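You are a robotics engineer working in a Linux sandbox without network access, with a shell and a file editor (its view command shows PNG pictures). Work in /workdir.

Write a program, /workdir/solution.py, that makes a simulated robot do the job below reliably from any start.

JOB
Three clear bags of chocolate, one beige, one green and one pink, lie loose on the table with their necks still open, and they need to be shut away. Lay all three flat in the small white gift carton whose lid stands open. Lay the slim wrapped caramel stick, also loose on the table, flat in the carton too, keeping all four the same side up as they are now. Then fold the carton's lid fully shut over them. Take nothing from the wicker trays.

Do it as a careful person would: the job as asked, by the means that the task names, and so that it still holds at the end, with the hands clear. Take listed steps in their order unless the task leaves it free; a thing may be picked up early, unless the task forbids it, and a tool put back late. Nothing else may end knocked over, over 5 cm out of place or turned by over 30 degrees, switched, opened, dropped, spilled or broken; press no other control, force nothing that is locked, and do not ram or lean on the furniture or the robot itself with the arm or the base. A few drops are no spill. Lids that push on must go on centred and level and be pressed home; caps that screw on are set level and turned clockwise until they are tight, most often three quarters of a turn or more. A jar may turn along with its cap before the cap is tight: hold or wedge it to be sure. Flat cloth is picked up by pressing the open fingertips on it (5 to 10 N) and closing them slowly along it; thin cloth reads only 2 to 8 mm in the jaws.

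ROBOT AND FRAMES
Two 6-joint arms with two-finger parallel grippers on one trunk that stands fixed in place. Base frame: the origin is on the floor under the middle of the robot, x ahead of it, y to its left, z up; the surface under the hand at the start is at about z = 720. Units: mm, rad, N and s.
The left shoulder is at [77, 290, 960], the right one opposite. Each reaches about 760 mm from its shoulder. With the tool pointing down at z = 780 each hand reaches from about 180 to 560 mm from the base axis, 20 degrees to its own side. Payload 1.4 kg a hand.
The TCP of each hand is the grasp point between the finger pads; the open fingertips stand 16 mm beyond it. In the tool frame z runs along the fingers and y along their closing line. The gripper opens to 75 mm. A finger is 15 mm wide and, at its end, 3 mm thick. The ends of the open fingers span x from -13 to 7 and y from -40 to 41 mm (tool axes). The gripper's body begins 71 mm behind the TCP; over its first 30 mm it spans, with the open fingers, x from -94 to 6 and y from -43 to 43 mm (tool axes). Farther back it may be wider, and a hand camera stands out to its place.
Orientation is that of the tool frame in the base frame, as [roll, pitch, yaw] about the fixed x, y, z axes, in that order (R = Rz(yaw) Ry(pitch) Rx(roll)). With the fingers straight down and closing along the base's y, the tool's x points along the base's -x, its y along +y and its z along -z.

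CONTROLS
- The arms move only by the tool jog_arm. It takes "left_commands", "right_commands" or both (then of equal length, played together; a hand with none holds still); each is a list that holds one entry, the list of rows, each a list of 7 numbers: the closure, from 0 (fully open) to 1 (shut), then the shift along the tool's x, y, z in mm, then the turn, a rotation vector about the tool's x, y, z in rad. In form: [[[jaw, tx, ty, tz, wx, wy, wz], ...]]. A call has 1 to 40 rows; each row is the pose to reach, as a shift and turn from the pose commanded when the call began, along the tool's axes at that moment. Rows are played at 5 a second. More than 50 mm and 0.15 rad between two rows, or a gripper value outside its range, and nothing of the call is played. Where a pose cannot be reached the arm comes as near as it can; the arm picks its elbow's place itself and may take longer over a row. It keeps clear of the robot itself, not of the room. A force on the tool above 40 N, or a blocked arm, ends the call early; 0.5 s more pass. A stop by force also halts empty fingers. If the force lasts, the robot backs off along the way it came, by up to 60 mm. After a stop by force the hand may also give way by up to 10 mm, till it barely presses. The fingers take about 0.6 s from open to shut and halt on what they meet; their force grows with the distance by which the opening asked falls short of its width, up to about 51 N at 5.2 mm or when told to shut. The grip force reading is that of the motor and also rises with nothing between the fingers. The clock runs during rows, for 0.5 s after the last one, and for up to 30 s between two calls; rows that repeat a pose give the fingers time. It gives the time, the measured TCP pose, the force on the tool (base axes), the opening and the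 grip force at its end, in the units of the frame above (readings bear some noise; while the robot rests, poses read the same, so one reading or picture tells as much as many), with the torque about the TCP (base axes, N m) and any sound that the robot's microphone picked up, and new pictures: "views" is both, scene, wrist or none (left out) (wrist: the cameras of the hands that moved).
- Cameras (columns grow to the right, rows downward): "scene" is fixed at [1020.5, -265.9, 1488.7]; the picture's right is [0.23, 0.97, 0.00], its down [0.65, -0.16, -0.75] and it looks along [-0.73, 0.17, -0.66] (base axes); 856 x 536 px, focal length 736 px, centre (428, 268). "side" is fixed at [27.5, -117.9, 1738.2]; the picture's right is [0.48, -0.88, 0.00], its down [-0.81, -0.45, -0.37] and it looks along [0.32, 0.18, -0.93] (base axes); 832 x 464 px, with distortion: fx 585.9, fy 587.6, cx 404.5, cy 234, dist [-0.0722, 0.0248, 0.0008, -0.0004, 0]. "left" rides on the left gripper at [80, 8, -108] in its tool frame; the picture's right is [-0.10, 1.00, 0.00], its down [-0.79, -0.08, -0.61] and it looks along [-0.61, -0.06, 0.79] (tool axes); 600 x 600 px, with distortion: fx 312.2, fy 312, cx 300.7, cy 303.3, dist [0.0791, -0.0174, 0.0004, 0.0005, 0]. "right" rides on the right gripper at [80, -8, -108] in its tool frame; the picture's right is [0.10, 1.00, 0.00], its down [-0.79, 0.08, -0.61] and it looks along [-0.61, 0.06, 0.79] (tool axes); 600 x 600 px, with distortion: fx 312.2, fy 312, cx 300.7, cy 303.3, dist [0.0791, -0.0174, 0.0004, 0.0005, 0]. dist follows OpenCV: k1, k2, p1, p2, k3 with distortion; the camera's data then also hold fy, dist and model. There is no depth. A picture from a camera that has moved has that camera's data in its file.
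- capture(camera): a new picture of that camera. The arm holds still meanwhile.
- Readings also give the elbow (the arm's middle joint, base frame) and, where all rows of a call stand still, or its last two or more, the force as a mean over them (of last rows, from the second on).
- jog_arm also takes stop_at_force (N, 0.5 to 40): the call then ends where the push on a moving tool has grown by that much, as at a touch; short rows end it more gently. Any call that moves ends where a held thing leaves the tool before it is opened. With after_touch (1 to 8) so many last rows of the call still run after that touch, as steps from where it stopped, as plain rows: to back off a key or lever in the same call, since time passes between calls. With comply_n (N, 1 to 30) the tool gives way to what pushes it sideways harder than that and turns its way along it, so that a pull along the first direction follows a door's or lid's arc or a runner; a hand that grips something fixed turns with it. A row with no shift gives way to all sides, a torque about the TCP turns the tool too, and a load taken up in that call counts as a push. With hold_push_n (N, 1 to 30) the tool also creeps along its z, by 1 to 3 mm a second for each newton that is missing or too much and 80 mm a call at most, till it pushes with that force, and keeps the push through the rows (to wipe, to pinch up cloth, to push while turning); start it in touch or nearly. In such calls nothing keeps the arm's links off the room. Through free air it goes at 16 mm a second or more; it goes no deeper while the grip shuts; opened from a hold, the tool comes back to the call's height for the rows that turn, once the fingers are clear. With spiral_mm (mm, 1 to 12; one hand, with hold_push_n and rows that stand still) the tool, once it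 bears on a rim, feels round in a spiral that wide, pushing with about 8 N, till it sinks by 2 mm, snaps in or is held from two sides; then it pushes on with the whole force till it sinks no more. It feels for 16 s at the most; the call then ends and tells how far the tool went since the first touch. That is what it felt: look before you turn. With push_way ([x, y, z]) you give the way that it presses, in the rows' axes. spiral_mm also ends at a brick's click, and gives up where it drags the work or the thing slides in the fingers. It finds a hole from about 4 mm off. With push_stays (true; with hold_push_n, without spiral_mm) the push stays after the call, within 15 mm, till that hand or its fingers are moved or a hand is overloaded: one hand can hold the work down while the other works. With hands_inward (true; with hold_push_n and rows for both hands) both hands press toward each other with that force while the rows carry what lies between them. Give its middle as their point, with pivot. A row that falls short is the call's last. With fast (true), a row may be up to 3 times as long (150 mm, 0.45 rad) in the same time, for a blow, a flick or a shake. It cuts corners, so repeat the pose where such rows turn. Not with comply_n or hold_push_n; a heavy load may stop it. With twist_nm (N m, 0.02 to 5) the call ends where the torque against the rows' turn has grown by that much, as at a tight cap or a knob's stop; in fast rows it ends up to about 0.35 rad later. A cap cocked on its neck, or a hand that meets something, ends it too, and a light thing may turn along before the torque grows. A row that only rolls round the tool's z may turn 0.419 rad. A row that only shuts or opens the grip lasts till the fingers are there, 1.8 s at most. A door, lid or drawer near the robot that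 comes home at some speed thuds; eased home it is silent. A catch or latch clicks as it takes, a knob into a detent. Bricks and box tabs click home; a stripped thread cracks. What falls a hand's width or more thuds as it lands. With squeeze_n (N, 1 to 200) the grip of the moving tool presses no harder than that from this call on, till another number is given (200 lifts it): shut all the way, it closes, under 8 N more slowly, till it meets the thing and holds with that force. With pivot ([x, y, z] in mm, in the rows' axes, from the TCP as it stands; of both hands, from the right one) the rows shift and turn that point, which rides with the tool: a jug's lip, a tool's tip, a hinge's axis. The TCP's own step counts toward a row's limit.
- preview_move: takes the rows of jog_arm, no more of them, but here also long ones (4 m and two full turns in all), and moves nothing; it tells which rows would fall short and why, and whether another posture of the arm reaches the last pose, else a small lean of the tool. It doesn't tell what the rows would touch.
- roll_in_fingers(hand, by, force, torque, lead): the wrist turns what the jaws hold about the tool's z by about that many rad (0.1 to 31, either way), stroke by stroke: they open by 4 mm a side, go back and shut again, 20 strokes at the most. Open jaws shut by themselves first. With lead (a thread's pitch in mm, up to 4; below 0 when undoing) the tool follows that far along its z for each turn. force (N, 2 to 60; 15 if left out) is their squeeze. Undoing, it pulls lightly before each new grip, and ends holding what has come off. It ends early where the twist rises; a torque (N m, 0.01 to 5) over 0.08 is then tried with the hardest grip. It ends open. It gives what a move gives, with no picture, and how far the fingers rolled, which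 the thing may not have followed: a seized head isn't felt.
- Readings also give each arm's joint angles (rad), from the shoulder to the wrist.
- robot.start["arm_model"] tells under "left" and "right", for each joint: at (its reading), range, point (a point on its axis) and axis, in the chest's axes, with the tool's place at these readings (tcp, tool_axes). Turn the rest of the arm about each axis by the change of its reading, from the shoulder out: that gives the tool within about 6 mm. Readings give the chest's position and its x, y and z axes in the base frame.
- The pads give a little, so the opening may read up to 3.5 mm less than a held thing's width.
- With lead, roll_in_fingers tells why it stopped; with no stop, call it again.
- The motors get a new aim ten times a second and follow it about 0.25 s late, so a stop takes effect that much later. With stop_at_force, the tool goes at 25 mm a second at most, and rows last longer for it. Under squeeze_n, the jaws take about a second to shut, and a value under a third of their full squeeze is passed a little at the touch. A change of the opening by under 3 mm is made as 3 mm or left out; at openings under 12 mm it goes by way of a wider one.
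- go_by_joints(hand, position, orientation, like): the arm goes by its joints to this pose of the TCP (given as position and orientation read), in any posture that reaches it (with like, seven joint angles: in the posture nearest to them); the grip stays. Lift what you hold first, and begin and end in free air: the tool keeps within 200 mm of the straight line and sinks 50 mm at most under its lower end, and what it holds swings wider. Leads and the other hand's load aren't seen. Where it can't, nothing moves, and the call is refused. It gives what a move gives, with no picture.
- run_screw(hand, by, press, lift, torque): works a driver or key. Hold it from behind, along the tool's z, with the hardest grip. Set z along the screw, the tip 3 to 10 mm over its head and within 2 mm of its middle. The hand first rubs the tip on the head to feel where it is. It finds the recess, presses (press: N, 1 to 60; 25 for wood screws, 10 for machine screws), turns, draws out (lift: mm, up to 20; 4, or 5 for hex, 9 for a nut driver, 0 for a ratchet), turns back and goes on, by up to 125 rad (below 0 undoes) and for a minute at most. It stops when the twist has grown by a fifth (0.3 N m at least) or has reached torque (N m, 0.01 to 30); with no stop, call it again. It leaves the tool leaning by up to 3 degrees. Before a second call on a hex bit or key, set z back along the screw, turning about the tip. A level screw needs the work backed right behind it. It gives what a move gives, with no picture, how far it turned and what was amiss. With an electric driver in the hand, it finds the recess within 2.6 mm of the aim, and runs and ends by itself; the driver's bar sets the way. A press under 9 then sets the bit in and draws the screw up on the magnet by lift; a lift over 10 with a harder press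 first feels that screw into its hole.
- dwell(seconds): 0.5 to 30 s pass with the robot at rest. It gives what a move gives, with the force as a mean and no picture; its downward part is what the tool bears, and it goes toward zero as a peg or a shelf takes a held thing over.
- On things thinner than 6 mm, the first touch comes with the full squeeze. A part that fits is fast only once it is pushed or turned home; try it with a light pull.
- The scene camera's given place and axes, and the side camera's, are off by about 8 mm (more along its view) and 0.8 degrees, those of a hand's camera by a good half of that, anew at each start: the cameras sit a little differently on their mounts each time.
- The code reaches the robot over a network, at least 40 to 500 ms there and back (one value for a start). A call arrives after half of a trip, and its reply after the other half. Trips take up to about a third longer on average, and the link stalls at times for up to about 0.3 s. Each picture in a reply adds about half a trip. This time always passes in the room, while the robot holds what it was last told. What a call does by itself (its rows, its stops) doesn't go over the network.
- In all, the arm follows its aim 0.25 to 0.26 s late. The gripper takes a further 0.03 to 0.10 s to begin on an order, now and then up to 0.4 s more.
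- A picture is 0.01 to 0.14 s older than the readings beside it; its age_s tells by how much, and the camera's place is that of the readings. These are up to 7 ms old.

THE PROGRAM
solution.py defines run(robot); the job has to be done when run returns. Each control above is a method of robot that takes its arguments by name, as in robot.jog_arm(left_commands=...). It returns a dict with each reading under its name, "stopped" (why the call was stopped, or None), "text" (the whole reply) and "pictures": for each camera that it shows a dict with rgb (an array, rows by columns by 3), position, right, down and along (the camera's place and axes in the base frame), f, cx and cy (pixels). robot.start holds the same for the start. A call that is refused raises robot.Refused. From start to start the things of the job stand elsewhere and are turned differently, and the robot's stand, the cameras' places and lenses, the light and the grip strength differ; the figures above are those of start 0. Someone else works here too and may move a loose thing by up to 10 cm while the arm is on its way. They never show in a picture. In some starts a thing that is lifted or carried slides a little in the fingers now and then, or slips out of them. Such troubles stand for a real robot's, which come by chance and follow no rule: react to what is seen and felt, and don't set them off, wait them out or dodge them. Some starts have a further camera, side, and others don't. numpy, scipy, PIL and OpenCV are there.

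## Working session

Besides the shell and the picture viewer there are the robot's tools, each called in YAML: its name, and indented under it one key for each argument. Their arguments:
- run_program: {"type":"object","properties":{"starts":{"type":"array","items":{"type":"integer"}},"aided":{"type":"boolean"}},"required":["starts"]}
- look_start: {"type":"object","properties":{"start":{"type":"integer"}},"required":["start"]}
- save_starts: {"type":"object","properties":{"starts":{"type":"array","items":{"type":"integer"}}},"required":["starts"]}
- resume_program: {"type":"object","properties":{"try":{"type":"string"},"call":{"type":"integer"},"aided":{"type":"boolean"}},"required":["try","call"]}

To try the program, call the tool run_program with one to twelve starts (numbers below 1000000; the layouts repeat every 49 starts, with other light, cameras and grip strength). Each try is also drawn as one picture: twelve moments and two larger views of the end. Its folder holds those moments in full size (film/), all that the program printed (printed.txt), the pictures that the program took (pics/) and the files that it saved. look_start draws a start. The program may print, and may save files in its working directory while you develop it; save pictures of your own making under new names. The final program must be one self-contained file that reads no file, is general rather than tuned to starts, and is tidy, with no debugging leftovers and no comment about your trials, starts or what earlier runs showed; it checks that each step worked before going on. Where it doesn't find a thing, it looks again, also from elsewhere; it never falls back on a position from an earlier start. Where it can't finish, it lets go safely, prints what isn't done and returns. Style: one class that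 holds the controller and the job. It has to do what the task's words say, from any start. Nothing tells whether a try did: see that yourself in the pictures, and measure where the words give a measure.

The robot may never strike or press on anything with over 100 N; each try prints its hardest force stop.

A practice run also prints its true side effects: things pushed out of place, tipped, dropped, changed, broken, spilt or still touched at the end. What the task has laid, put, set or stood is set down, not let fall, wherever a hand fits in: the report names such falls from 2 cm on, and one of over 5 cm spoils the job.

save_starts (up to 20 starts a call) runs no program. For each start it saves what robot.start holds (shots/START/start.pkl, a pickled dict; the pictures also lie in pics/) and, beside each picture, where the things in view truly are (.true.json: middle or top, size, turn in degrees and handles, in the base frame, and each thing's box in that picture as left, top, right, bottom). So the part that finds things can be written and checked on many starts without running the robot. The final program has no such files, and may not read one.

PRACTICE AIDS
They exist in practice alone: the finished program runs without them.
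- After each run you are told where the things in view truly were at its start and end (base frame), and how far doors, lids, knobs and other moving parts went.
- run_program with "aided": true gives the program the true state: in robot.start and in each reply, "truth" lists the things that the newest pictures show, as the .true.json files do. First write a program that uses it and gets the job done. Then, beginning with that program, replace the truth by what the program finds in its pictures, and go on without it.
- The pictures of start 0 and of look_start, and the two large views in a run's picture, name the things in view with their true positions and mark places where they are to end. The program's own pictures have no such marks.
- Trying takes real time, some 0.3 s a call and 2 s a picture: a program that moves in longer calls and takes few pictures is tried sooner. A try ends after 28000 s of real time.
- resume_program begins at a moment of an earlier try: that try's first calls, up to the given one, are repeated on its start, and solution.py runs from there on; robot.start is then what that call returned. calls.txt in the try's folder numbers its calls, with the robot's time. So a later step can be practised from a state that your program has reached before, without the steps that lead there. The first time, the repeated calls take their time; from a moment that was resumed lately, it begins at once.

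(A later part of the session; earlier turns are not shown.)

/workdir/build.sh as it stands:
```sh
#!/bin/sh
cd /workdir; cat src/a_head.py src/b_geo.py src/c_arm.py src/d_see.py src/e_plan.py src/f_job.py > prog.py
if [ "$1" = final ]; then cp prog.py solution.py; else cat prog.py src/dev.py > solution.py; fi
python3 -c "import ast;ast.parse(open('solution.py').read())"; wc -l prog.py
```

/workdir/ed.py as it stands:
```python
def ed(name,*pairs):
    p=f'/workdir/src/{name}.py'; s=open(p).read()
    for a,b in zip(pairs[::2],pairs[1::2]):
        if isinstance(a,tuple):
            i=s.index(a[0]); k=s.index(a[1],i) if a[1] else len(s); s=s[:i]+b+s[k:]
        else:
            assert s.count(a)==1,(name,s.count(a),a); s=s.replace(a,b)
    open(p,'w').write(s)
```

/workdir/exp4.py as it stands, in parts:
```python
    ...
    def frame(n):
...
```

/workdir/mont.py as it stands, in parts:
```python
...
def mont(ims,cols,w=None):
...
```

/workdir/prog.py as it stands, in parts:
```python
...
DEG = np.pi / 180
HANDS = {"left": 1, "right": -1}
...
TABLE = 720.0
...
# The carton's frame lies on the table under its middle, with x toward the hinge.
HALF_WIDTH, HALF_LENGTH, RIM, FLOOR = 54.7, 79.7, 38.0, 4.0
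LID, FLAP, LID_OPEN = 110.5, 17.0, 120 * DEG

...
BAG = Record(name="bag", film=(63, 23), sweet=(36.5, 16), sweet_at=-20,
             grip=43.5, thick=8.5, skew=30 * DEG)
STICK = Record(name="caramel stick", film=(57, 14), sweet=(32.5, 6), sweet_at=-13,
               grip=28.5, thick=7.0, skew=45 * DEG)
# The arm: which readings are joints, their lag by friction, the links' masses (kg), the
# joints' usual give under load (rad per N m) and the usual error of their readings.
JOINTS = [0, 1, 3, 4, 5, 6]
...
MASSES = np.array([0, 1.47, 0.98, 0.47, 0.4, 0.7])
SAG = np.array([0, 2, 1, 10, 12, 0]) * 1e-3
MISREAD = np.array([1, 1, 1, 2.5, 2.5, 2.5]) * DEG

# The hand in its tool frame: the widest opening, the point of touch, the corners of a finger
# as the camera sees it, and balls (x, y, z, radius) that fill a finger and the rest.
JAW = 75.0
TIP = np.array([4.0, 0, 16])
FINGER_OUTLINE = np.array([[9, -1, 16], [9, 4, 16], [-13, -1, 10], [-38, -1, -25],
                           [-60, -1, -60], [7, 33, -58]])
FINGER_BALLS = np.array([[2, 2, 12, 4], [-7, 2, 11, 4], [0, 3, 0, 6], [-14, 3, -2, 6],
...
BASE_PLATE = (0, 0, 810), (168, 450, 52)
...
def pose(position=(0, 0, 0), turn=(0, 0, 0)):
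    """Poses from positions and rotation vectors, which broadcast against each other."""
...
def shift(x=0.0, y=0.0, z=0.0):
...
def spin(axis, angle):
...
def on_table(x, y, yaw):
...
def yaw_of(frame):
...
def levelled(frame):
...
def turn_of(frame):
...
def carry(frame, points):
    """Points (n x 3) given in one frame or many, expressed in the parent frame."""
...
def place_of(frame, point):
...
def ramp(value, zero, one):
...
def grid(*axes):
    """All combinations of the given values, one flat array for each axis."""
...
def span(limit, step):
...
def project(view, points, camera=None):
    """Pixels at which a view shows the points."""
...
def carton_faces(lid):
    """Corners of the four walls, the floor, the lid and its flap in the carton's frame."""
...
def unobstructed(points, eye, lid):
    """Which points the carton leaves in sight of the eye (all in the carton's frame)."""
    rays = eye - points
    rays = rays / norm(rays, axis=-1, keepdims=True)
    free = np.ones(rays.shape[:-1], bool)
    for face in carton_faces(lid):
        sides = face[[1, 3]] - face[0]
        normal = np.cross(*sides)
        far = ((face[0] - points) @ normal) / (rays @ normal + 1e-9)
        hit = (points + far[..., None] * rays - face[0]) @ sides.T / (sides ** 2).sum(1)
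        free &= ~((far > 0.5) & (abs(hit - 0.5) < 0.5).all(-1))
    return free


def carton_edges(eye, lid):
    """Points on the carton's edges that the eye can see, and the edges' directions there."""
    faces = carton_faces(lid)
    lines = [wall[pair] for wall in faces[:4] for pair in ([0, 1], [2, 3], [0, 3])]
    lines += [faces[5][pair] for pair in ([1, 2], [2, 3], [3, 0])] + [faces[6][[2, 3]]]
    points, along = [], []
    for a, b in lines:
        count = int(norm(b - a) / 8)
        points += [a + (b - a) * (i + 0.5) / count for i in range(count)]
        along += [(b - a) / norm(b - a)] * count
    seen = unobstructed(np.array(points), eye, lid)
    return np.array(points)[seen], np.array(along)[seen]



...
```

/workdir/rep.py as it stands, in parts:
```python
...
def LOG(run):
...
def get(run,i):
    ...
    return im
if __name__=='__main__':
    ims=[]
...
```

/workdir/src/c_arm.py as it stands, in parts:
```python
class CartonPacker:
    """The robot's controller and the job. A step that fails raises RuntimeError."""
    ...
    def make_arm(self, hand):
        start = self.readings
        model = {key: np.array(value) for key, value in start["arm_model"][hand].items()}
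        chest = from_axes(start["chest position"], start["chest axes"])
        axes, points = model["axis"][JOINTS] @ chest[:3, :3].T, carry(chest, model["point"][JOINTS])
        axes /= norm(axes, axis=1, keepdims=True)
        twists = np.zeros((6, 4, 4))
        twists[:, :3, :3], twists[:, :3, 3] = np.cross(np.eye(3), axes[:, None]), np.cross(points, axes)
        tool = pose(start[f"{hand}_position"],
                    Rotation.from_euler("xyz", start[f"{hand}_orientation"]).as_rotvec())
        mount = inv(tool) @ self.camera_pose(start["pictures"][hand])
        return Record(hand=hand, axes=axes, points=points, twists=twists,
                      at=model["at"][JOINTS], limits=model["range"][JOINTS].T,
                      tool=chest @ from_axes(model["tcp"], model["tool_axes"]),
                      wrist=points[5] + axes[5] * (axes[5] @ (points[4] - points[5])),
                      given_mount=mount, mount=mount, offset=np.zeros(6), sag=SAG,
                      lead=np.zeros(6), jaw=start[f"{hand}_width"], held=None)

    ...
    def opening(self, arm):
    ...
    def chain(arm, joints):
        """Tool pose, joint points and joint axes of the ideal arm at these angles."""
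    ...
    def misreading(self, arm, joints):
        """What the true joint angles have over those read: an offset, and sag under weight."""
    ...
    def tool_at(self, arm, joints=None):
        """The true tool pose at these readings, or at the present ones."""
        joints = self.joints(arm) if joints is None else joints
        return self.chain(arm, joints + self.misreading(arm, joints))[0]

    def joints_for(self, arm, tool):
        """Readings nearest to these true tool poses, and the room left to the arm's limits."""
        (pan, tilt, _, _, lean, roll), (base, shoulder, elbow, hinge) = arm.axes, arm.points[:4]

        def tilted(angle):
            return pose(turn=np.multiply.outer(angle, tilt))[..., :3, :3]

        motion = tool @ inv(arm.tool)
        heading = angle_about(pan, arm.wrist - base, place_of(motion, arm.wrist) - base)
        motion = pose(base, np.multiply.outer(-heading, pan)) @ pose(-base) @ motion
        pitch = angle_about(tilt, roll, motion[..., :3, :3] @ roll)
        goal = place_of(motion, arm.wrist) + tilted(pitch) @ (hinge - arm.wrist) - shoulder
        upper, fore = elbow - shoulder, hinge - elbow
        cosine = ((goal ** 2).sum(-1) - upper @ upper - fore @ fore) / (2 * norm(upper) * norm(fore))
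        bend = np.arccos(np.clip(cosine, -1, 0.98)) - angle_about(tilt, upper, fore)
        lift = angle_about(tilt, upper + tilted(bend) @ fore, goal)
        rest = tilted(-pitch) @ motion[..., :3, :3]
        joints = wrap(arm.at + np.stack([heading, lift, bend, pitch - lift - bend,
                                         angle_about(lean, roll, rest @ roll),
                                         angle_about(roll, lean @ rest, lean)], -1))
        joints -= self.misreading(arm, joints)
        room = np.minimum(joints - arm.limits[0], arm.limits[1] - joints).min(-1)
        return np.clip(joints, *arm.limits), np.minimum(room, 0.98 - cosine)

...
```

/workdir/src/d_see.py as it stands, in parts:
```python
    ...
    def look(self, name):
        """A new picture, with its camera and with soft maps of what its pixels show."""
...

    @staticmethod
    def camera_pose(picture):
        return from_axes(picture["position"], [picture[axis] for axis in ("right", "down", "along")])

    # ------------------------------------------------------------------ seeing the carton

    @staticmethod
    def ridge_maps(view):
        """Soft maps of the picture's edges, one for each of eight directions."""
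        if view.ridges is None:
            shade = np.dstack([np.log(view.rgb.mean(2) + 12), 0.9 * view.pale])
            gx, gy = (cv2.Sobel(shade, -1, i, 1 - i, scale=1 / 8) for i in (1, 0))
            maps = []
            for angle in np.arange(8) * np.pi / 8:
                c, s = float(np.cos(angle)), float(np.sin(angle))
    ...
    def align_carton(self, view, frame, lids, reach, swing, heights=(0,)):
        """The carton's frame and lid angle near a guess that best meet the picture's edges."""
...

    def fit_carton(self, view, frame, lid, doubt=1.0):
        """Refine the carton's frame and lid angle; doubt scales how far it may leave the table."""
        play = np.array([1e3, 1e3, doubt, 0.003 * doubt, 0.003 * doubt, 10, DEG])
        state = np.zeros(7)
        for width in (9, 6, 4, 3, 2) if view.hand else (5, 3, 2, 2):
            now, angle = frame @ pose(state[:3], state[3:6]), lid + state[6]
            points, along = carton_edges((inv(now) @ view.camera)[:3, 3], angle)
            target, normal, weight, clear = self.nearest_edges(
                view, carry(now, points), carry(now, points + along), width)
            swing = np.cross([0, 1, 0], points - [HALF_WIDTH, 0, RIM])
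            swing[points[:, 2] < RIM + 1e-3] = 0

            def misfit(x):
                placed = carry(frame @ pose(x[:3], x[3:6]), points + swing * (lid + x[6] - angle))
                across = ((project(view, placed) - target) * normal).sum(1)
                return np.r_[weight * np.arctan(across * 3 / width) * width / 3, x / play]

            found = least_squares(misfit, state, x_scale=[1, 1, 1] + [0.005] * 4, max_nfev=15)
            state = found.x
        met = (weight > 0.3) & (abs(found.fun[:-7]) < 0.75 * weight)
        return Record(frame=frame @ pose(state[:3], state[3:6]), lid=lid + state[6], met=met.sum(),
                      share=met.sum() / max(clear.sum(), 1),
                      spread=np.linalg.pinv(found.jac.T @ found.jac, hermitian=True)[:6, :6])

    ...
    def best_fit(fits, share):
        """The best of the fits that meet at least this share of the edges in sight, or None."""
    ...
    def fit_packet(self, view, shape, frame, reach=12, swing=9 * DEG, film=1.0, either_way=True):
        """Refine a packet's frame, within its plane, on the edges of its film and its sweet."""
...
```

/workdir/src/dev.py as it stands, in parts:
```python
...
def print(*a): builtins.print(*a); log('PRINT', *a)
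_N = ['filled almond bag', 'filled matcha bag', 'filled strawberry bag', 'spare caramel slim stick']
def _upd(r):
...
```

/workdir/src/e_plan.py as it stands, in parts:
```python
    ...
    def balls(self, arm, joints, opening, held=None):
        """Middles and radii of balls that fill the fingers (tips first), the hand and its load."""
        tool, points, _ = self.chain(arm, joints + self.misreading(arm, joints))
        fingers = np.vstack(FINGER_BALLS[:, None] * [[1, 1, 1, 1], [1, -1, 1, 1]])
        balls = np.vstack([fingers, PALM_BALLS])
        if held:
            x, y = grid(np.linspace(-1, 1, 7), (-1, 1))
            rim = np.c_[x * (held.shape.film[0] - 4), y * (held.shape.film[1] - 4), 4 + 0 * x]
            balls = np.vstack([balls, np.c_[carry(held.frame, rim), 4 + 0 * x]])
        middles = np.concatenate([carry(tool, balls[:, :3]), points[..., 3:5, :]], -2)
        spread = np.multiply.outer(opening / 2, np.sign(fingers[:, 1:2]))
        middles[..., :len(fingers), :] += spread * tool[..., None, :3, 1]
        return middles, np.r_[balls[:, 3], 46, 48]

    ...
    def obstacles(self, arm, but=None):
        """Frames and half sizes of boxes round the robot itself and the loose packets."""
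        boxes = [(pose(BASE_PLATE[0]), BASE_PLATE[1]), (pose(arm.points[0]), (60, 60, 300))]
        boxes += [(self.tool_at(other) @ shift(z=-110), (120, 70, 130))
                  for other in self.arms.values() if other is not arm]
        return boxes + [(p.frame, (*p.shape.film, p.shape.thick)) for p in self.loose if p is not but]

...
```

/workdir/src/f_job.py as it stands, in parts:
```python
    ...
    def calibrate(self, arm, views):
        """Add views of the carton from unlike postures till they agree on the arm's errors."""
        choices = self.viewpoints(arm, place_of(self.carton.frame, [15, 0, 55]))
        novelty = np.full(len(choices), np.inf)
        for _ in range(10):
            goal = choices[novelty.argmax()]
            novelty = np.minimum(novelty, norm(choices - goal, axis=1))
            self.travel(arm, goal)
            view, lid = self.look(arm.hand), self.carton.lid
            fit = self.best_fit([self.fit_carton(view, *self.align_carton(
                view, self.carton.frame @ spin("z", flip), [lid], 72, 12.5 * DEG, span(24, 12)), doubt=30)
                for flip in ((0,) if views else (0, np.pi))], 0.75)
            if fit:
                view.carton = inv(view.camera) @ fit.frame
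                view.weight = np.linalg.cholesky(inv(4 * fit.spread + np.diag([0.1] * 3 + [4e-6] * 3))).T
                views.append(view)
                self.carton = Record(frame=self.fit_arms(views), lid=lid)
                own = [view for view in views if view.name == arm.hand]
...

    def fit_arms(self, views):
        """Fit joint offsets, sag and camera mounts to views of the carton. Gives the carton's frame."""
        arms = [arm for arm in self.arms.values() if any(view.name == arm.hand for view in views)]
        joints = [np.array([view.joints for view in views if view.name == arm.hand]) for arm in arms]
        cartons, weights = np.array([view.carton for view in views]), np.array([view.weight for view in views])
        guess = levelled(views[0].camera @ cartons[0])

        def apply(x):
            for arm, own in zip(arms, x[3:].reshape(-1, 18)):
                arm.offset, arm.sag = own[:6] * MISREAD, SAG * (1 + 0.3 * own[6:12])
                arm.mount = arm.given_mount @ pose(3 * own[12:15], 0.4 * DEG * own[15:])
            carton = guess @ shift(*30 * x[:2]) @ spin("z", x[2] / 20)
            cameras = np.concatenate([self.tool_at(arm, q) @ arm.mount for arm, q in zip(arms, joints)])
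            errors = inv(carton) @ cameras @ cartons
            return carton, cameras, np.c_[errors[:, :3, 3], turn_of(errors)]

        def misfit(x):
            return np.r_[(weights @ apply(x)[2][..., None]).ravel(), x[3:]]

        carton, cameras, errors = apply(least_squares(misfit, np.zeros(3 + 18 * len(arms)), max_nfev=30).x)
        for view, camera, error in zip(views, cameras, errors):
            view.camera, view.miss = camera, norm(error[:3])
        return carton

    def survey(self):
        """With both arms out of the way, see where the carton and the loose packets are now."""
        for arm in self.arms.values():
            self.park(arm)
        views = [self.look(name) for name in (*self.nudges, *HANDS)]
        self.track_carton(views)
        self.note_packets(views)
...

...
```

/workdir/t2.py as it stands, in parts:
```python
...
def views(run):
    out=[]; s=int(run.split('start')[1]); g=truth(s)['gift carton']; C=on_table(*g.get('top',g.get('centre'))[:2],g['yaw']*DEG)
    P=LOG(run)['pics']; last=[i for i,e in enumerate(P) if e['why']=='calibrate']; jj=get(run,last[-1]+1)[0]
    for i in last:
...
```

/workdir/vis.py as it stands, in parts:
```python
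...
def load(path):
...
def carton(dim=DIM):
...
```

View /workdir/v/a.png

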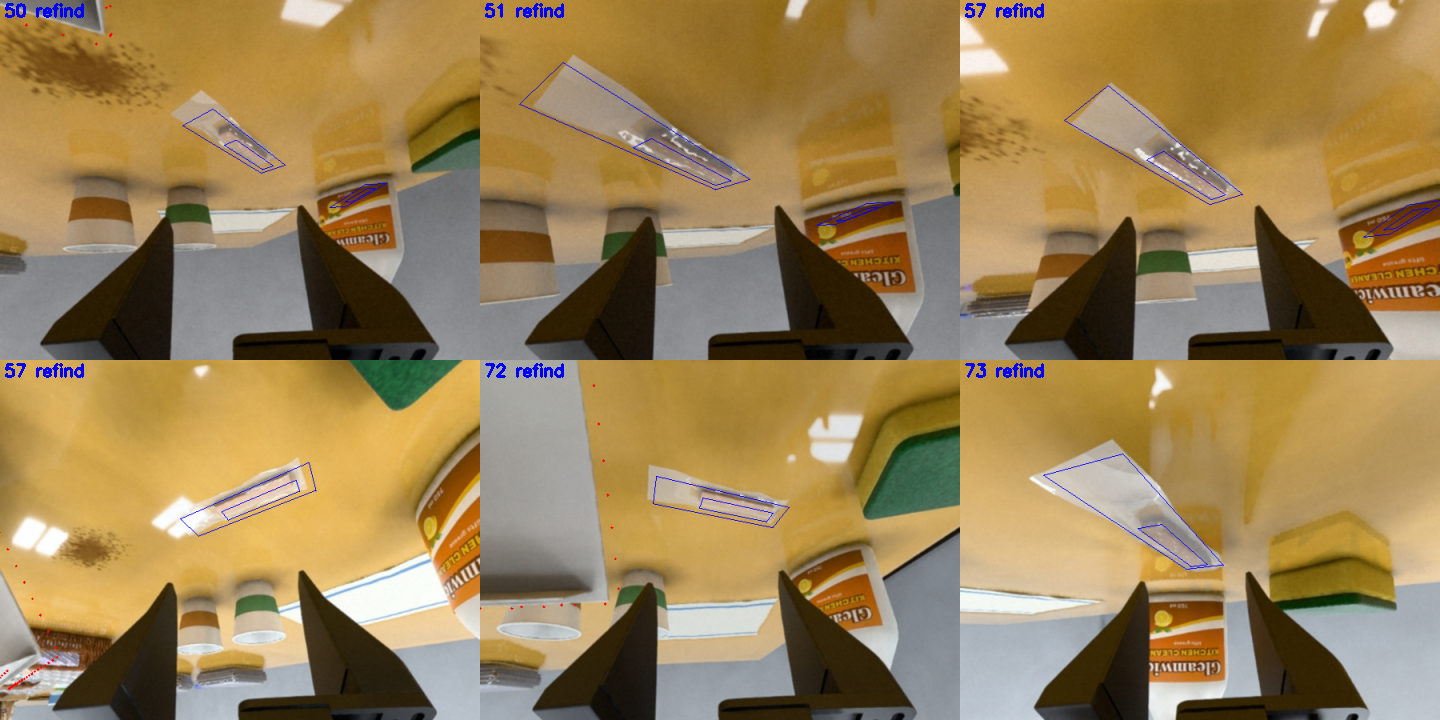

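```bash
cd /workdir && cp -r src src_v1 && python3 - <<'E'
from ed import ed
ed('a_head','54.7, 79.7, 38.0, 4.0','55.3, 80.5, 38.6, 4.0','110.5, 17.0, 120 * DEG','111.0, 16.0, 121 * DEG',
 'SAG = np.array([0, 2, 1, 10, 12, 0]) * 1e-3','SAG = np.array([0, 0.6, 0.4, 4.5, 6, 0]) * 1e-3',
 'MISREAD = np.array([1, 1, 1, 2.5, 2.5, 2.5]) * DEG','MISREAD = np.array([0.4, 0.3, 0.3, 2.5, 2.5, 2.5]) * DEG\nMISPLACED = np.array([12, 8, 2])',
 "the usual error of their readings.","the usual errors of their readings and of\n# the shoulder's place.")
ed('b_geo',('    rays = eye - points\n','def carton_edges'),'''    rays = eye - points
    length = norm(rays, axis=-1)
    free = np.ones(length.shape, bool)
    for face in carton_faces(lid):
        sides = face[[1, 3]] - face[0]
        normal = np.cross(*sides)
        part = ((face[0] - points) @ normal) / (rays @ normal + 1e-9)
        hit = (points + part[..., None] * rays - face[0]) @ sides.T / (sides ** 2).sum(1)
        free &= ~((part * length > 0.5) & (part < 1) & (abs(hit - 0.5) < 0.5).all(-1))
    return free


''')
ed('c_arm','given_mount=mount, mount=mount, offset=np.zeros(6), sag=SAG,','given_mount=mount, mount=mount, offset=np.zeros(6), sag=SAG, base=np.zeros(3),',
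 'return self.chain(arm, joints + self.misreading(arm, joints))[0]','return pose(arm.base) @ self.chain(arm, joints + self.misreading(arm, joints))[0]',
 'motion = tool @ inv(arm.tool)','motion = pose(-arm.base) @ tool @ inv(arm.tool)')
ed('e_plan','points[..., 3:5, :]], -2)','points[..., 3:5, :]], -2) + arm.base','(pose(BASE_PLATE[0]), BASE_PLATE[1])','(pose(BASE_PLATE[0] + arm.base), BASE_PLATE[1])')
ed('d_see','def fit_carton(self, view, frame, lid, doubt=1.0):','def fit_carton(self, view, frame, lid, doubt=1.0, hinge=1e-4):','0.003 * doubt, 10, DEG]','0.003 * doubt, 10, hinge]')
ed('f_job','reshape(-1, 18)','reshape(-1, 21)','3 + 18 * len','3 + 21 * len',
 "pose(3 * own[12:15], 0.4 * DEG * own[15:])","pose(3 * own[12:15], 0.35 * DEG * own[15:18])\n                arm.base = own[18:] * MISPLACED",
 "np.diag([0.1] * 3 + [4e-6] * 3)","np.diag([0.5] * 3 + [6e-6] * 3)")
E
./build.sh; cat t7.py | head -60
```

```text
1102 prog.py
from rep import *
R=pickle.load(open('/tmp/calv.pkl','rb')); j=CartonPacker.__new__(CartonPacker)
GN='foot_xb foot_xf foot_y foot_z rimb_x rimb_z rimf_x rimf_z rime_y rime_z near lid_y lid_n top_u top_n flap_u flap_n lidang cx cy'.split()
u_,n_=np.array([[-np.cos(LID_OPEN),0,np.sin(LID_OPEN)],[np.sin(LID_OPEN),0,np.cos(LID_OPEN)]])
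def basis(p,al,eye):
    B=np.zeros((len(GN),3)); X,Y,Z=np.eye(3); sx,sy=np.sign(p[:2]); s=lambda n,v:B.__setitem__(GN.index(n),v); ax=abs(al).argmax()
    if p[2]<RIM-.01:
        if ax!=0: s('foot_xb' if sx>0 else 'foot_xf',sx*X)
        if ax!=1: s('foot_y',sy*Y)
        s('foot_z',Z)
    elif p[2]<RIM+.01:
        o=sy*Y if ax==0 else sx*X; n='rime' if ax==0 else 'rimb' if sx>0 else 'rimf'; s(n+('_y' if ax==0 else '_x'),o); s(n+'_z',Z)
        if (eye-p)@o>0: s('near',o)
    else:
        r=p-[HALF_WIDTH,0,RIM]
        if ax!=1: s('lid_y',sy*Y); s('lid_n',n_); s('lidang',n_*(r@u_-55)*DEG)
        else: n='top' if r@n_>-5 else 'flap'; s(n+'_u',u_); s(n+'_n',n_)
    return B
sig=np.r_[np.array([.4,.3,.3,2.5,2.5,2.5])*DEG,[.5e-3,.5e-3,2e-3,2e-3],[3]*3,[.006]*3,[12,8,2],.4,.4,.005]
def cams(a,q,C,x):
    x=x*sig; a.offset,a.sag=x[:6],np.r_[0,x[6:10]+[1e-3,.5e-3,6e-3,7e-3],0]
    return inv(C@shift(*x[19:21])@spin('z',x[21]))@pose(x[16:19])@j.tool_at(a,q)@a.given_mount@pose(x[10:13],x[13:16])
Gs=[Record(run=run,a=a,C=C,V=[o['v'] for o in V if o['h']==h],q=np.array([o['q'] for o in V if o['h']==h]),x=np.zeros(22)) for run,C,arms,V in R for h,a in arms.items()]
g=np.zeros(len(GN))
for it,width in enumerate((2.5,4,3,2.5,2,2)):
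    for G in Gs:
        G.M=[]
        for v,cam in zip(G.V,cams(G.a,G.q,G.C,G.x)):
            if it: v.camera=cam
            p,al=carton_edges(v.camera[:3,3],LID_OPEN); B=np.array([basis(*z,v.camera[:3,3]) for z in zip(p,al)]); w=Record(**vars(v)); w.rgb=v.rgb.astype(np.float32); w.hidden=v.hidden.astype(np.float32)
            G.M.append((p,B,*j.nearest_edges(w,p+g@B,p+g@B+al,width)[:3]))
    for k in range(4):
        A=np.eye(len(g))/4; b=-g/4; E=[]
        for G in Gs:
            f=lambda x,g:np.concatenate([((project(v,p+g@B,c)+g[-2:]-t)*n).sum(1) for v,c,(p,B,t,n,w) in zip(G.V,cams(G.a,G.q,G.C,x),G.M)])
            r=f(G.x,g); w=np.concatenate([m[4] for m in G.M]); E.append(r[w>.5]); w=w/np.sqrt(1+(r/(30 if it==0 and k<2 else width/4))**2)
            Jx=np.array([(f(G.x+d*.01,g)-r)*100*w for d in np.eye(22)]).T; Jg=np.array([(f(G.x,g+d*.01)-r)*100*w for d in np.eye(len(g))]).T
            G.H=inv(Jx.T@Jx+np.eye(22)); G.b=-Jx.T@(r*w)-G.x; G.K=Jx.T@Jg; A+=Jg.T@Jg-G.K.T@G.H@G.K; b+=-Jg.T@(r*w)-G.K.T@G.H@G.b
        dg=np.linalg.solve(A,b)*(it>1); g=g+dg
        for G in Gs: G.x=G.x+G.H@(G.b-G.K@dg)
    print(it,np.percentile(abs(np.concatenate(E)),[50,90]))
print(*[f'{n} {v:.2f}±{s:.2f};' for n,v,s in zip(GN,g,np.sqrt(np.diag(inv(A))))])
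X=np.array([G.x*sig for G in Gs]); X[:,:6]/=DEG; X[:,6:10]*=1e3; X[:,13:16]/=DEG
np.set_printoptions(precision=1)
for G,x in zip(Gs,X): print(G.run[2:3],G.run[9:],G.a.hand[0],x[:19])
print(X.mean(0)[:19],X.std(0)[:19],sep='\n')
```

```bash
cd /workdir && cat > t8.py <<'E'
from rep import *
def fresh(j):
    for a in j.arms.values(): a.base=np.zeros(3); a.offset=np.zeros(6); a.sag=SAG; a.mount=a.given_mount
def get2(run,i,arms=None):
    e=LOG(run)['pics'][i]; j=CartonPacker.__new__(CartonPacker); vars(j).update(pickle.loads(e['state'])); j.clutter=None
    fresh(j)
    if arms:
        for h,a in j.arms.items():
            for k in('base','offset','sag','mount'): setattr(a,k,getattr(arms[h],k))
    p={**e['pic'],'rgb':cv2.imdecode(e['pic']['rgb'],1)[...,::-1]}; j.robot=Record(capture=lambda camera:{'pictures':{camera:p}})
    return j,j.look(e['name']),e
N={'filled almond bag':BAG,'filled matcha bag':BAG,'filled strawberry bag':BAG,'spare caramel slim stick':STICK}
def one(run):
    o=run; P=LOG(run)['pics']; V=[]; J=None
    for i,e in enumerate(P):
        if e['why']!='calibrate': continue
        j,v,e=get2(run,i,J and J.arms); J=J or j
        g=e['truth']['gift carton']; C=on_table(*g.get('top',g.get('centre'))[:2],g['yaw']*DEG); F=J.carton.frame if V else C
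        fit=j.best_fit([j.fit_carton(v,*j.align_carton(v,F,[LID_OPEN],72,12.5*DEG,span(24,12)),doubt=30)],.75)
        if fit:
            v.carton=inv(v.camera)@fit.frame; v.weight=np.linalg.cholesky(inv(4*fit.spread+np.diag([.5]*3+[6e-6]*3))).T; v.ridges=None; V.append(v); J.carton=Record(frame=J.fit_arms(V),lid=LID_OPEN)
    o+=f' miss{np.array([v.miss for v in V]).round(1)} C{(inv(C)@J.carton.frame)[:2,3]} {yaw_of(inv(C)@J.carton.frame)/DEG:.1f}'
    W=C@inv(J.carton.frame)
    for a in J.arms.values(): o+=f'\n   off{(a.offset/DEG).round(1)} base{a.base.round(1)} m{(inv(a.given_mount)@a.mount)[:3,3].round(1)}'
    o+='\n   P '
    for i,e in enumerate(P):
        if e['why']!='refind': continue
        j,v,e=get2(run,i,J.arms); tip=place_of(v.camera,[0,-60,200])
        n=min((n for n in N if n in e['truth'] and e['truth'][n]['centre'][2]<725.5),key=lambda n:norm(tip[:2]-e['truth'][n]['centre'][:2])); t=e['truth'][n]; T=inv(W)@on_table(*t['centre'][:2],(t['yaw']+90)*DEG)
        r=j.fit_packet(v,N[n],T,14); d=inv(T)@r.frame; o+=f"{n.split()[1][:2]}{v.name[0]}({d[0,3]:.0f},{d[1,3]:.0f},{yaw_of(d)/DEG:.0f}) "
    o+='\n   touch '
    M=LOG(run)['moves']
    for k,m in enumerate(M):
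        if m['why']=='lower' and not m['held'] and M[k+1]['why']!='lower':
            a=J.arms[m['hand']]; T=J.tool_at(a,m['here']); o+=f"{m['hand'][0]}{(carry(T,np.array([[4,35,16],[4,-35,16]]))[:,2]-TABLE).round(1)}p{np.degrees(np.arcsin(-T[2,0])):.0f} "
    return o
if __name__=='__main__':
    from multiprocessing import Pool
    print(*Pool(2).map(one,sys.argv[1:],1),sep='\n')
E
time python3 t8.py 009_start1 009_start2 009_start3 009_start18
```

```text
009_start1 miss[0.9 6.7 1.4 2.3 1.5 1.1 1.  2.2 2.1 0.8 0.5] C[ 7.15 -4.92] -0.3
   off[-0.4 -0.4 -0.4 -4.8 -1.8 -1. ] base[-12.5  -1.    2.1] m[ 0.6 -0.9 -7.1]
   off[-0.6 -0.2 -0.   2.6  2.4  3. ] base[12.5  1.   0.3] m[-1.8 -3.1 -1.9]
   P mar(-2,-6,2) mar(1,-3,3) alr(-1,1,-0) alr(-1,4,1) stl(2,1,2) stl(1,0,2) mal(1,0,-0) mal(-11,3,-3) cal(3,-1,-0) cal(4,-0,-2) cal(4,-2,-2) cal(-2,0,-2) cal(1,7,1) 
   touch r[0.7 1.3]p14 r[0.5 0.4]p15 l[0.7 0.4]p7 l[3.4 4.2]p8 
009_start2 miss[1.5 1.5 1.4 1.4 1.1 1.5 4.8 1.2 2.8 2.  0.5] C[-1.97 11.29] -0.2
   off[ 0.  -0.1 -0.2 -4.3  0.  -1.8] base[-5.8  0.6  3.3] m[ 2.4  1.9 -6.3]
   off[-0.1 -0.2  0.1 -1.2  1.1  1.3] base[ 5.8 -0.6  0.7] m[ 3.4 -1.2  3. ]
   P mar(-2,-1,2) mar(-4,-3,-1) stl(1,-1,-1) stl(1,1,2) alr(-2,-3,2) alr(-2,-3,-0) cal(5,-3,-2) cal(5,-2,2) cal(5,-3,-2) cal(-1,-2,-3) 
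   touch r[-1.7 -1.7]p15 l[-0.2 -0.7]p7 r[ 3.9 -1.3]p16 l[4.9 4.8]p46 l[1.9 1.7]p38 r[49.  29.8]p4 
009_start3 miss[2.7 3.  1.9 2.2 2.4 2.6 1.1 1.6 2.  0.5] C[5.68 1.84] 1.0
   off[-0.3 -0.6  0.1  4.3  1.5 -3.1] base[ 9.6 -1.6 -0.1] m[-3.1 -2.5  1.7]
   off[-0.2 -0.2 -0.  -0.5  0.4 -1.2] base[-9.6  1.6 -0.1] m[2.8 3.7 1.1]
   P mar(-2,-8,1) mar(-3,-6,1) all(-4,-3,-2) all(-4,-2,2) stl(6,2,-2) stl(8,1,-2) cal(-4,-1,-1) cal(-7,0,0) 
   touch r[-0.3  0.1]p23 l[ 8.2 10.1]p1 l[3.8 7.5]p-16 l[5.  4.4]p8 l[46.  47.3]p-22 
009_start18 miss[1.7 0.4 0.4 0.7 8.7 1.5 2.4 0.4 1.7 1.1 1.1] C[-0.63  2.64] -0.3
   off[-0.1 -0.3  0.2 -2.8 -0.8  1.7] base[-7.1  1.3  0.1] m[-0.1 -5.1 -1.7]
   off[-0.2 -0.3  0.   1.8  1.1  0.6] base[ 7.1 -1.3 -0.5] m[-2.7 -3.2 -2.5]
   P stl(-3,1,0) stl(-10,-1,-1) 
   touch l[-1.9 -1.2]p15 
real	0m25.402s
user	0m47.997s
sys	0m1.864s
```

```bash
cd /workdir && cat > t9.py <<'E'
from rep import *
import matplotlib; matplotlib.use('Agg'); import matplotlib.pyplot as plt
f,A=plt.subplots(2,3,figsize=(15,8))
for run in sys.argv[1:]:
    for h in HANDS:
        M=[m for m in LOG(run)['moves'] if m['hand']==h and 'got' in m]
        d=np.array([m['W'][-1]-(m['W'][-2] if len(m['W'])>1 and abs(m['W'][-1]-m['W'][-2]).max()>1e-3 else m['W'][-3] if len(m['W'])>2 else m['here']) for m in M])
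        lag=np.array([m['W'][-1]+m['lead2']-m['got'] for m in M])
        for k,a in enumerate(A.ravel()): a.plot(np.sign(d[:,k])*np.log10(1+abs(d[:,k])*1e3),lag[:,k]*1e3,'.',label=run[-2:]+h[0]); a.grid(True); a.set_ylim(-20,20)
A[0,0].legend(); plt.tight_layout(); plt.savefig('v/a.png',dpi=80)
E
python3 t9.py 009_start1 009_start2 009_start3 009_start18
```

```text
Traceback (most recent call last):
  File "/workdir/t9.py", line 2, in <module>
    import matplotlib; matplotlib.use('Agg'); import matplotlib.pyplot as plt
    ^^^^^^^^^^^^^^^^^
ModuleNotFoundError: No module named 'matplotlib'
```

```bash
cd /workdir && cat > t10.py <<'E'
from rep import *
SEEN=np.array([[8,39,14],[8,-39,14.]])
def tips(view,light,mount):
    dark=ramp(light,.5,.3); out=[]
    for u,v in np.round(project(view,SEEN,mount)).astype(int):
        part=dark[v-30:v+40,u-30:u+31]; area=np.cumsum(part.sum(1)); 
        w=part*np.clip((60-area)/(part.sum(1)+1e-6)+1,0,1)[:,None]
        out.append([u-30+w.sum(0)@np.arange(61)/w.sum(),v-30+w.sum(1)@np.arange(70)/w.sum()])
    return np.array(out)
if __name__=='__main__':
  R={}; ims=[]
  for s in range(30):
    d=pickle.load(open(f'shots/{s}/start.pkl','rb')); j=CartonPacker(Record(start=d,capture=lambda camera:d))
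    for h,a in j.arms.items():
        v=j.look(h); t=tips(v,v.rgb.max(2)/v.light,a.mount)
        r=least_squares(lambda x:(project(v,SEEN,a.mount@pose(x))-t).ravel(),np.zeros(3)); R[s,h]=np.r_[r.x,r.fun[1]]
        if s<5 or s==18: print(s,h,R[s,h],j.opening(a),v.f)
        if s<6:
          for p in t:
            u=np.round(p).astype(int); im=cv2.resize(v.rgb[u[1]-15:u[1]+25,u[0]-20:u[0]+20,::-1].astype(np.uint8),None,fx=4,fy=4); cv2.circle(im,(82,62),2,(0,0,255),-1); ims.append(im)
  X=np.array(list(R.values())); print(np.median(X,0),X.mean(0),X.std(0)); print(np.sort(X,0).T.round(1))
  cv2.imwrite('v/a.png',mont(ims,8))
E
python3 t10.py; sed -i 's/pose(x\[16:19\])@j.tool_at(a,q)/pose(x[16:19])@j.chain(a,q+j.misreading(a,q))[0]/' t7.py; ls /tmp/calv.pkl && timeout 500 python3 t7.py | tail -16
```

```text
0 left [-1.78  1.54 -5.03 -4.01] 75.0 [312.2 312. ]
0 right [-0.53 12.96  1.35 -0.05] 75.0 [312.2 312. ]
1 left [ 1.63 -3.9  -9.33 -0.15] 75.0 [312.2 312. ]
1 right [-0.73 -7.26  0.53 -0.37] 75.0 [312.2 312. ]
2 left [ 3.26 -1.18 -2.57 -0.11] 75.1 [312.2 312. ]
2 right [ -1.13   2.32 -11.33  -9.64] 75.1 [312.2 312. ]
3 left [ -2.78   2.18  -5.4  -12.06] 75.1 [312.2 312. ]
3 right [  7.05  17.72 -26.33  -3.49] 75.1 [312.2 312. ]
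4 left [-4.8   1.07 -1.17  0.67] 75.1 [312.2 312. ]
4 right [ 1.93 -0.39  8.26 -0.14] 75.1 [312.2 312. ]
18 left [  2.18  -1.47   3.8  -26.27] 75.1 [312.2 312. ]
18 right [-4.28 -5.91 -3.53 -0.08] 75.1 [312.2 312. ]
[-0.51 -0.29  0.1  -0.15] [-0.21  0.82 -1.79 -1.1 ] [ 2.81  5.67 10.12  8.33]
[[ -5.3  -5.1  -4.8  -4.6  -4.6  -4.4  -4.3  -3.9  -3.6  -3.3  -3.1  -2.8  -2.3  -2.2  -2.1  -1.9  -1.9  -1.8  -1.7  -1.6  -1.6  -1.3  -1.1  -1.   -0.9  -0.9  -0.8  -0.7  -0.7  -0.5  -0.5
   -0.1  -0.1  -0.    0.    0.4   0.6   0.6   0.7   0.9   1.1   1.3   1.3   1.5   1.6   1.9   2.    2.    2.1   2.2   2.8   2.9   3.3   4.1   4.1   4.1   4.4   4.7   4.9   7. ]
 [ -9.1  -8.1  -7.7  -7.3  -5.9  -5.5  -5.3  -5.1  -4.8  -4.5  -4.4  -4.3  -3.9  -3.3  -2.2  -2.1  -2.   -2.   -1.7  -1.6  -1.5  -1.5  -1.4  -1.4  -1.2  -0.9  -0.7  -0.6  -0.4  -0.4  -0.2
    0.2   0.4   0.4   0.5   0.6   1.1   1.5   1.5   1.6   2.1   2.2   2.3   3.3   3.3   3.4   3.4   4.5   5.2   5.3   6.    6.4   7.    8.1   8.5  11.5  13.   13.2  15.8  17.7]
 [-40.8 -26.3 -24.  -19.6 -16.  -14.5 -13.7 -12.8 -11.3 -10.   -9.9  -9.3  -6.9  -5.9  -5.4  -5.   -5.   -4.9  -4.5  -3.8  -3.5  -2.6  -2.5  -2.2  -1.8  -1.8  -1.7  -1.4  -1.2  -0.1   0.3
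    0.4   0.5   0.9   1.1   1.1   1.2   1.3   1.3   1.6   1.8   1.8   2.7   3.7   3.8   3.9   4.7   5.7   5.9   6.9   7.1   7.7   8.3   8.6  10.4  10.7  13.2  13.6  14.4  16.7]
 [-26.3 -20.2 -19.4 -15.2 -13.9 -13.4 -12.1 -11.3  -9.6  -7.2  -7.1  -4.3  -4.   -3.8  -3.5  -3.3  -1.1  -1.1  -1.1  -0.7  -0.7  -0.6  -0.5  -0.4  -0.3  -0.3  -0.2  -0.2  -0.2  -0.2  -0.1
   -0.1  -0.1  -0.1  -0.1  -0.1  -0.1  -0.1  -0.    0.    0.    0.1   0.4   0.5   0.6   0.6   0.7   0.7   0.7   0.9   1.8   4.7   7.5   8.    8.5  10.9  13.   16.6  19.   21.6]]
/tmp/calv.pkl
5 2 l [ -0.2  -0.6   0.4  -4.4  -0.   -1.9  -0.5  -0.1  -4.9  -1.9   3.3   0.9  -2.6   0.1   0.1  -0.  -17.9  -1.3   3.4]
5 2 r [ 0.2 -0.2  0.9 -2.   1.   1.6 -0.5  0.3 -2.3 -3.7  4.5 -1.6  3.3 -0.4 -0.2 -0.3 -2.7 -2.2  4. ]
5 4 l [  0.4  -0.5   0.2  -0.9   1.9  -5.2  -0.2  -0.1  -0.9  -0.2   0.4  -2.5  -2.2  -1.2  -0.7  -0.4  -2.6 -10.4   3.2]
5 4 r [ 0.7 -0.4 -0.  -1.8  3.4  0.1 -0.4 -0.1  1.8 -0.5  3.5 -1.3  6.2 -0.6 -0.2 -0.3 -7.8  3.6 -0.4]
8 0 l [-0.5 -0.3 -0.5 -0.9  0.2 -3.5  0.   0.1  0.7 -0.3  1.2  0.1  3.1  0.3 -0.3 -0.2 -5.6 -2.9  0.8]
8 0 r [ -0.1  -0.4   0.3  -3.5  -0.5  -2.6  -0.4  -0.1  -4.1  -0.8  -0.4   4.    6.3   0.6  -0.   -0.1 -10.8  -1.1   1.4]
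9 1 l [ -0.4  -0.3  -0.7  -4.4  -1.8  -0.9  -0.3  -0.5  -2.8  -1.7  -0.2  -1.   -6.2   0.1   0.5   0.4 -19.    4.9  -0.3]
9 1 r [-0.4 -0.3  0.2  2.7  2.4  2.6 -0.8  0.1 -3.5  0.8 -3.3 -4.7 -0.9 -0.1  0.1  0.2  8.2  6.8 -1.3]
9 18 l [ 0.2 -0.5  0.2 -3.  -0.9  2.6 -1.1  0.6  0.5 -0.  -0.9 -5.7  0.5  0.6  0.4  0.2 -8.2  4.5 -2.3]
9 18 r [-0.  -0.3 -0.1  1.7  1.1  0.4 -0.6  0.1  3.3 -2.5 -3.5 -4.5 -0.9  0.4 -0.1  0.1  5.1 -2.1 -0.3]
9 2 l [ -0.3  -0.1   0.   -4.5  -0.2  -2.   -0.   -0.4  -3.4  -0.8   2.6   1.5  -5.   -0.2   0.1   0.1 -17.9  -0.1   3.6]
9 2 r [ 0.1 -0.4  0.2 -1.   0.9  1.3 -0.5 -0.  -2.4 -2.1  2.3 -0.6  2.  -0.6 -0.  -0.1 -1.3 -0.4 -1.1]
9 3 l [-0.3 -0.2  0.3  4.2  1.6 -4.3 -0.7  0.3  0.2  0.4 -3.4  1.   0.5  0.5  0.   0.2 18.6 -3.9 -1.1]
9 3 r [-0.6 -0.2 -0.1 -0.3  0.4 -1.  -1.  -0.2 -2.9  1.7  3.2  3.6  3.   0.2 -0.2 -0.3 -6.5  3.7 -2.2]
[-0.1 -0.3  0.1 -1.4  0.6 -0.8 -0.5 -0.1 -1.5 -0.8  0.8 -0.7  0.4  0.  -0.  -0.  -5.   0.3  0.5]
[ 0.4  0.2  0.4  2.6  1.4  2.5  0.3  0.3  2.1  1.2  2.4  2.8  4.   0.5  0.2  0.2 11.1  4.2  2. ]
```

View /workdir/v/a.png

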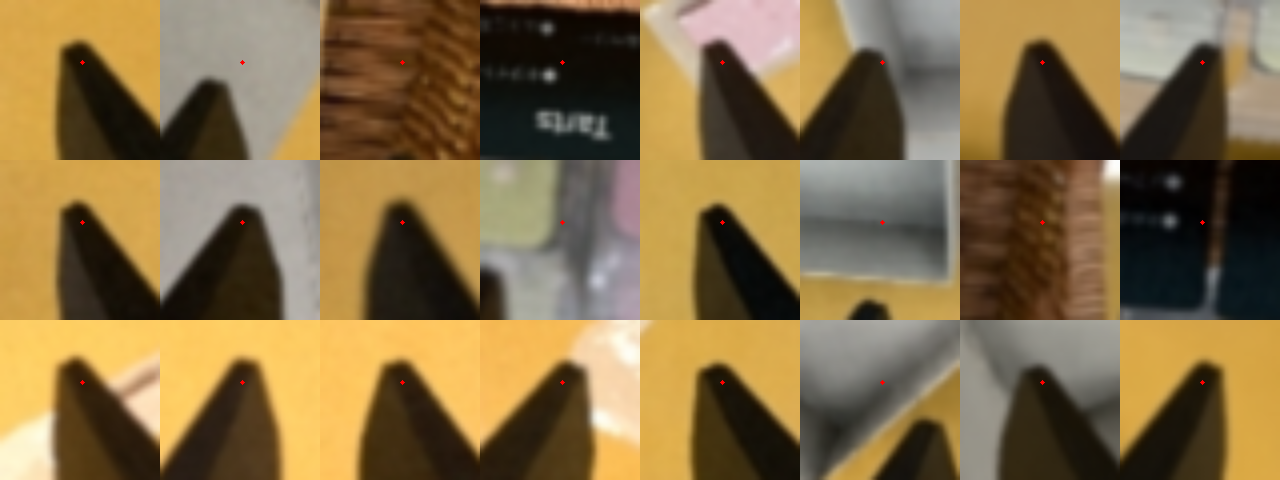

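```bash
cd /workdir && python3 - <<'E'
from ed import ed
ed('a_head','TIP = np.array([4.0, 0, 16])\n','TIP = np.array([4.0, 0, 16])\nSEEN_TIPS = np.array([[7.4, 39, 13.5], [7.4, -39, 13.5]])\n',
 "the point of touch, the corners of a finger\n# as the camera sees it, and balls (x, y, z, radius) that fill a finger and the rest.","the point of touch, the open fingers' tips and a\n# finger's corners as the camera sees them, and balls (x, y, z, radius) that fill the hand.")
ed('d_see','''    # ------------------------------------------------------------------ seeing the carton
''','''    @staticmethod
    def fingertips(arm, views):
        """Pixels of the open fingers' tips: the topmost patches that stay dark in all the views."""
        dark = ramp(np.max([view.rgb.max(2) / view.light for view in views], 0), 0.65, 0.4)
        tips = []
        for corner in np.round(project(views[0], SEEN_TIPS, arm.given_mount)).astype(int) - 35:
            patch = dark[corner[1]:, corner[0]:][:80, :70]
            rows = patch.sum(1, keepdims=True) + 1e-6
            patch = patch * np.clip((60 - rows.cumsum(0)) / rows + 1, 0, 1) + 1e-9
            tips.append(corner + (patch * np.indices(patch.shape)).sum((1, 2))[::-1] / patch.sum())
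        return np.array(tips)

    # ------------------------------------------------------------------ seeing the carton
''')
ed('f_job',('    def fit_arms','    def survey'),'''    def fit_arms(self, views):
        """Fit the arms' errors to their views of the carton and of their fingertips. Gives the carton's frame."""
        arms = [arm for arm in self.arms.values() if any(view.name == arm.hand for view in views)]
        groups = [[view for view in views if view.name == arm.hand] for arm in arms]
        tips = [self.fingertips(arm, group) for arm, group in zip(arms, groups)]
        cartons, weights = np.array([view.carton for view in views]), np.array([view.weight for view in views])
        guess = levelled(views[0].camera @ cartons[0])

        def apply(x):
            for arm, own in zip(arms, x[3:].reshape(-1, 21)):
                arm.offset, arm.sag = own[:6] * MISREAD, SAG * (1 + 0.4 * own[6:12])
                arm.mount = arm.given_mount @ pose(3.5 * own[12:15], 0.35 * DEG * own[15:18])
                arm.base = own[18:] * MISPLACED
            carton = guess @ shift(*30 * x[:2]) @ spin("z", x[2] / 20)
            cameras = np.concatenate([self.tool_at(arm, np.array([view.joints for view in group])) @ arm.mount
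                                      for arm, group in zip(arms, groups)])
            errors = inv(carton) @ cameras @ cartons
            return carton, cameras, np.c_[errors[:, :3, 3], turn_of(errors)]

        def misfit(x):
            errors = (weights @ apply(x)[2][..., None]).ravel()
            pixels = [project(group[0], SEEN_TIPS, arm.mount) - seen for arm, group, seen in zip(arms, groups, tips)]
            return np.r_[errors, np.arcsinh(np.ravel(pixels)), x[3:]]

        carton, cameras, errors = apply(least_squares(misfit, np.zeros(3 + 21 * len(arms)), max_nfev=30).x)
        for view, camera, error in zip(views, cameras, errors):
            view.camera, view.miss = camera, norm(error[:3])
        return carton

''')
E
./build.sh; sed -i "s/m{(inv(a.given_mount)@a.mount)\[:3,3\].round(1)}'/m{(inv(a.given_mount)@a.mount)[:3,3].round(1)} {(turn_of(inv(a.given_mount)@a.mount)\/DEG).round(1)} sag{a.sag[1:5]*1e3}'/" t8.py; python3 t8.py 008_start0 009_start1 009_start2 009_start3 009_start18
```

```text
1119 prog.pymultiprocessing.pool.RemoteTraceback: 
"""
Traceback (most recent call last):
  File "/workdir/t8.py", line 32, in one
    M=LOG(run)['moves']
      ~~~~~~~~^^^^^^^^^
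KeyError: 'moves'
"""

The above exception was the direct cause of the following exception:

Traceback (most recent call last):
  File "/workdir/t8.py", line 39, in <module>
    print(*Pool(2).map(one,sys.argv[1:],1),sep='\n')
           ~~~~~~~~~~~^^^^^^^^^^^^^^^^^^^^
KeyError: 'moves'
```

```bash
cd /workdir && cat > t9.py <<'E'
from rep import *
ims=[np.full((330,480,3),255,np.uint8) for _ in range(6)]; C=[(255,0,0),(0,0,255),(0,160,0),(200,0,200),(0,160,200),(200,200,0),(0,0,0),(120,120,120)]*3; n=0
for im in ims:
    for y in range(-20,21,5): cv2.line(im,(0,165-8*y),(480,165-8*y),(220,220,220) if y else (0,0,0))
    for x in range(-3,4): cv2.line(im,(240+70*x,0),(240+70*x,330),(220,220,220) if x else (0,0,0))
for run in sys.argv[1:]:
    for h in HANDS:
        M=[m for m in LOG(run)['moves'] if m['hand']==h and 'got' in m and m['why'] not in('lower','shut_lid')]
        def last(m):
            D=np.diff(np.vstack([m['here'],m['W']]),axis=0); return D[-1] if len(D)==1 else np.array([next((v for v in c[::-1] if abs(v)>1e-3),0) for c in D.T])
        d=np.array([last(m) for m in M]); lag=np.array([m['W'][-1]+m['lead2']-m['got'] for m in M])
        for k,im in enumerate(ims):
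            for x,y,m in zip(np.sign(d[:,k])*np.log10(1+abs(d[:,k])*1e3),lag[:,k]*1e3,M): cv2.circle(im,(int(240+70*x),int(165-8*np.clip(y,-20,20))),3,C[n],-1 if m['why']=='slide' else 1)
        n+=1
cv2.imwrite('v/a.png',mont(ims,3))
E
python3 t9.py 009_start1 009_start2 009_start3 009_start18
```

```text
(no output)
```

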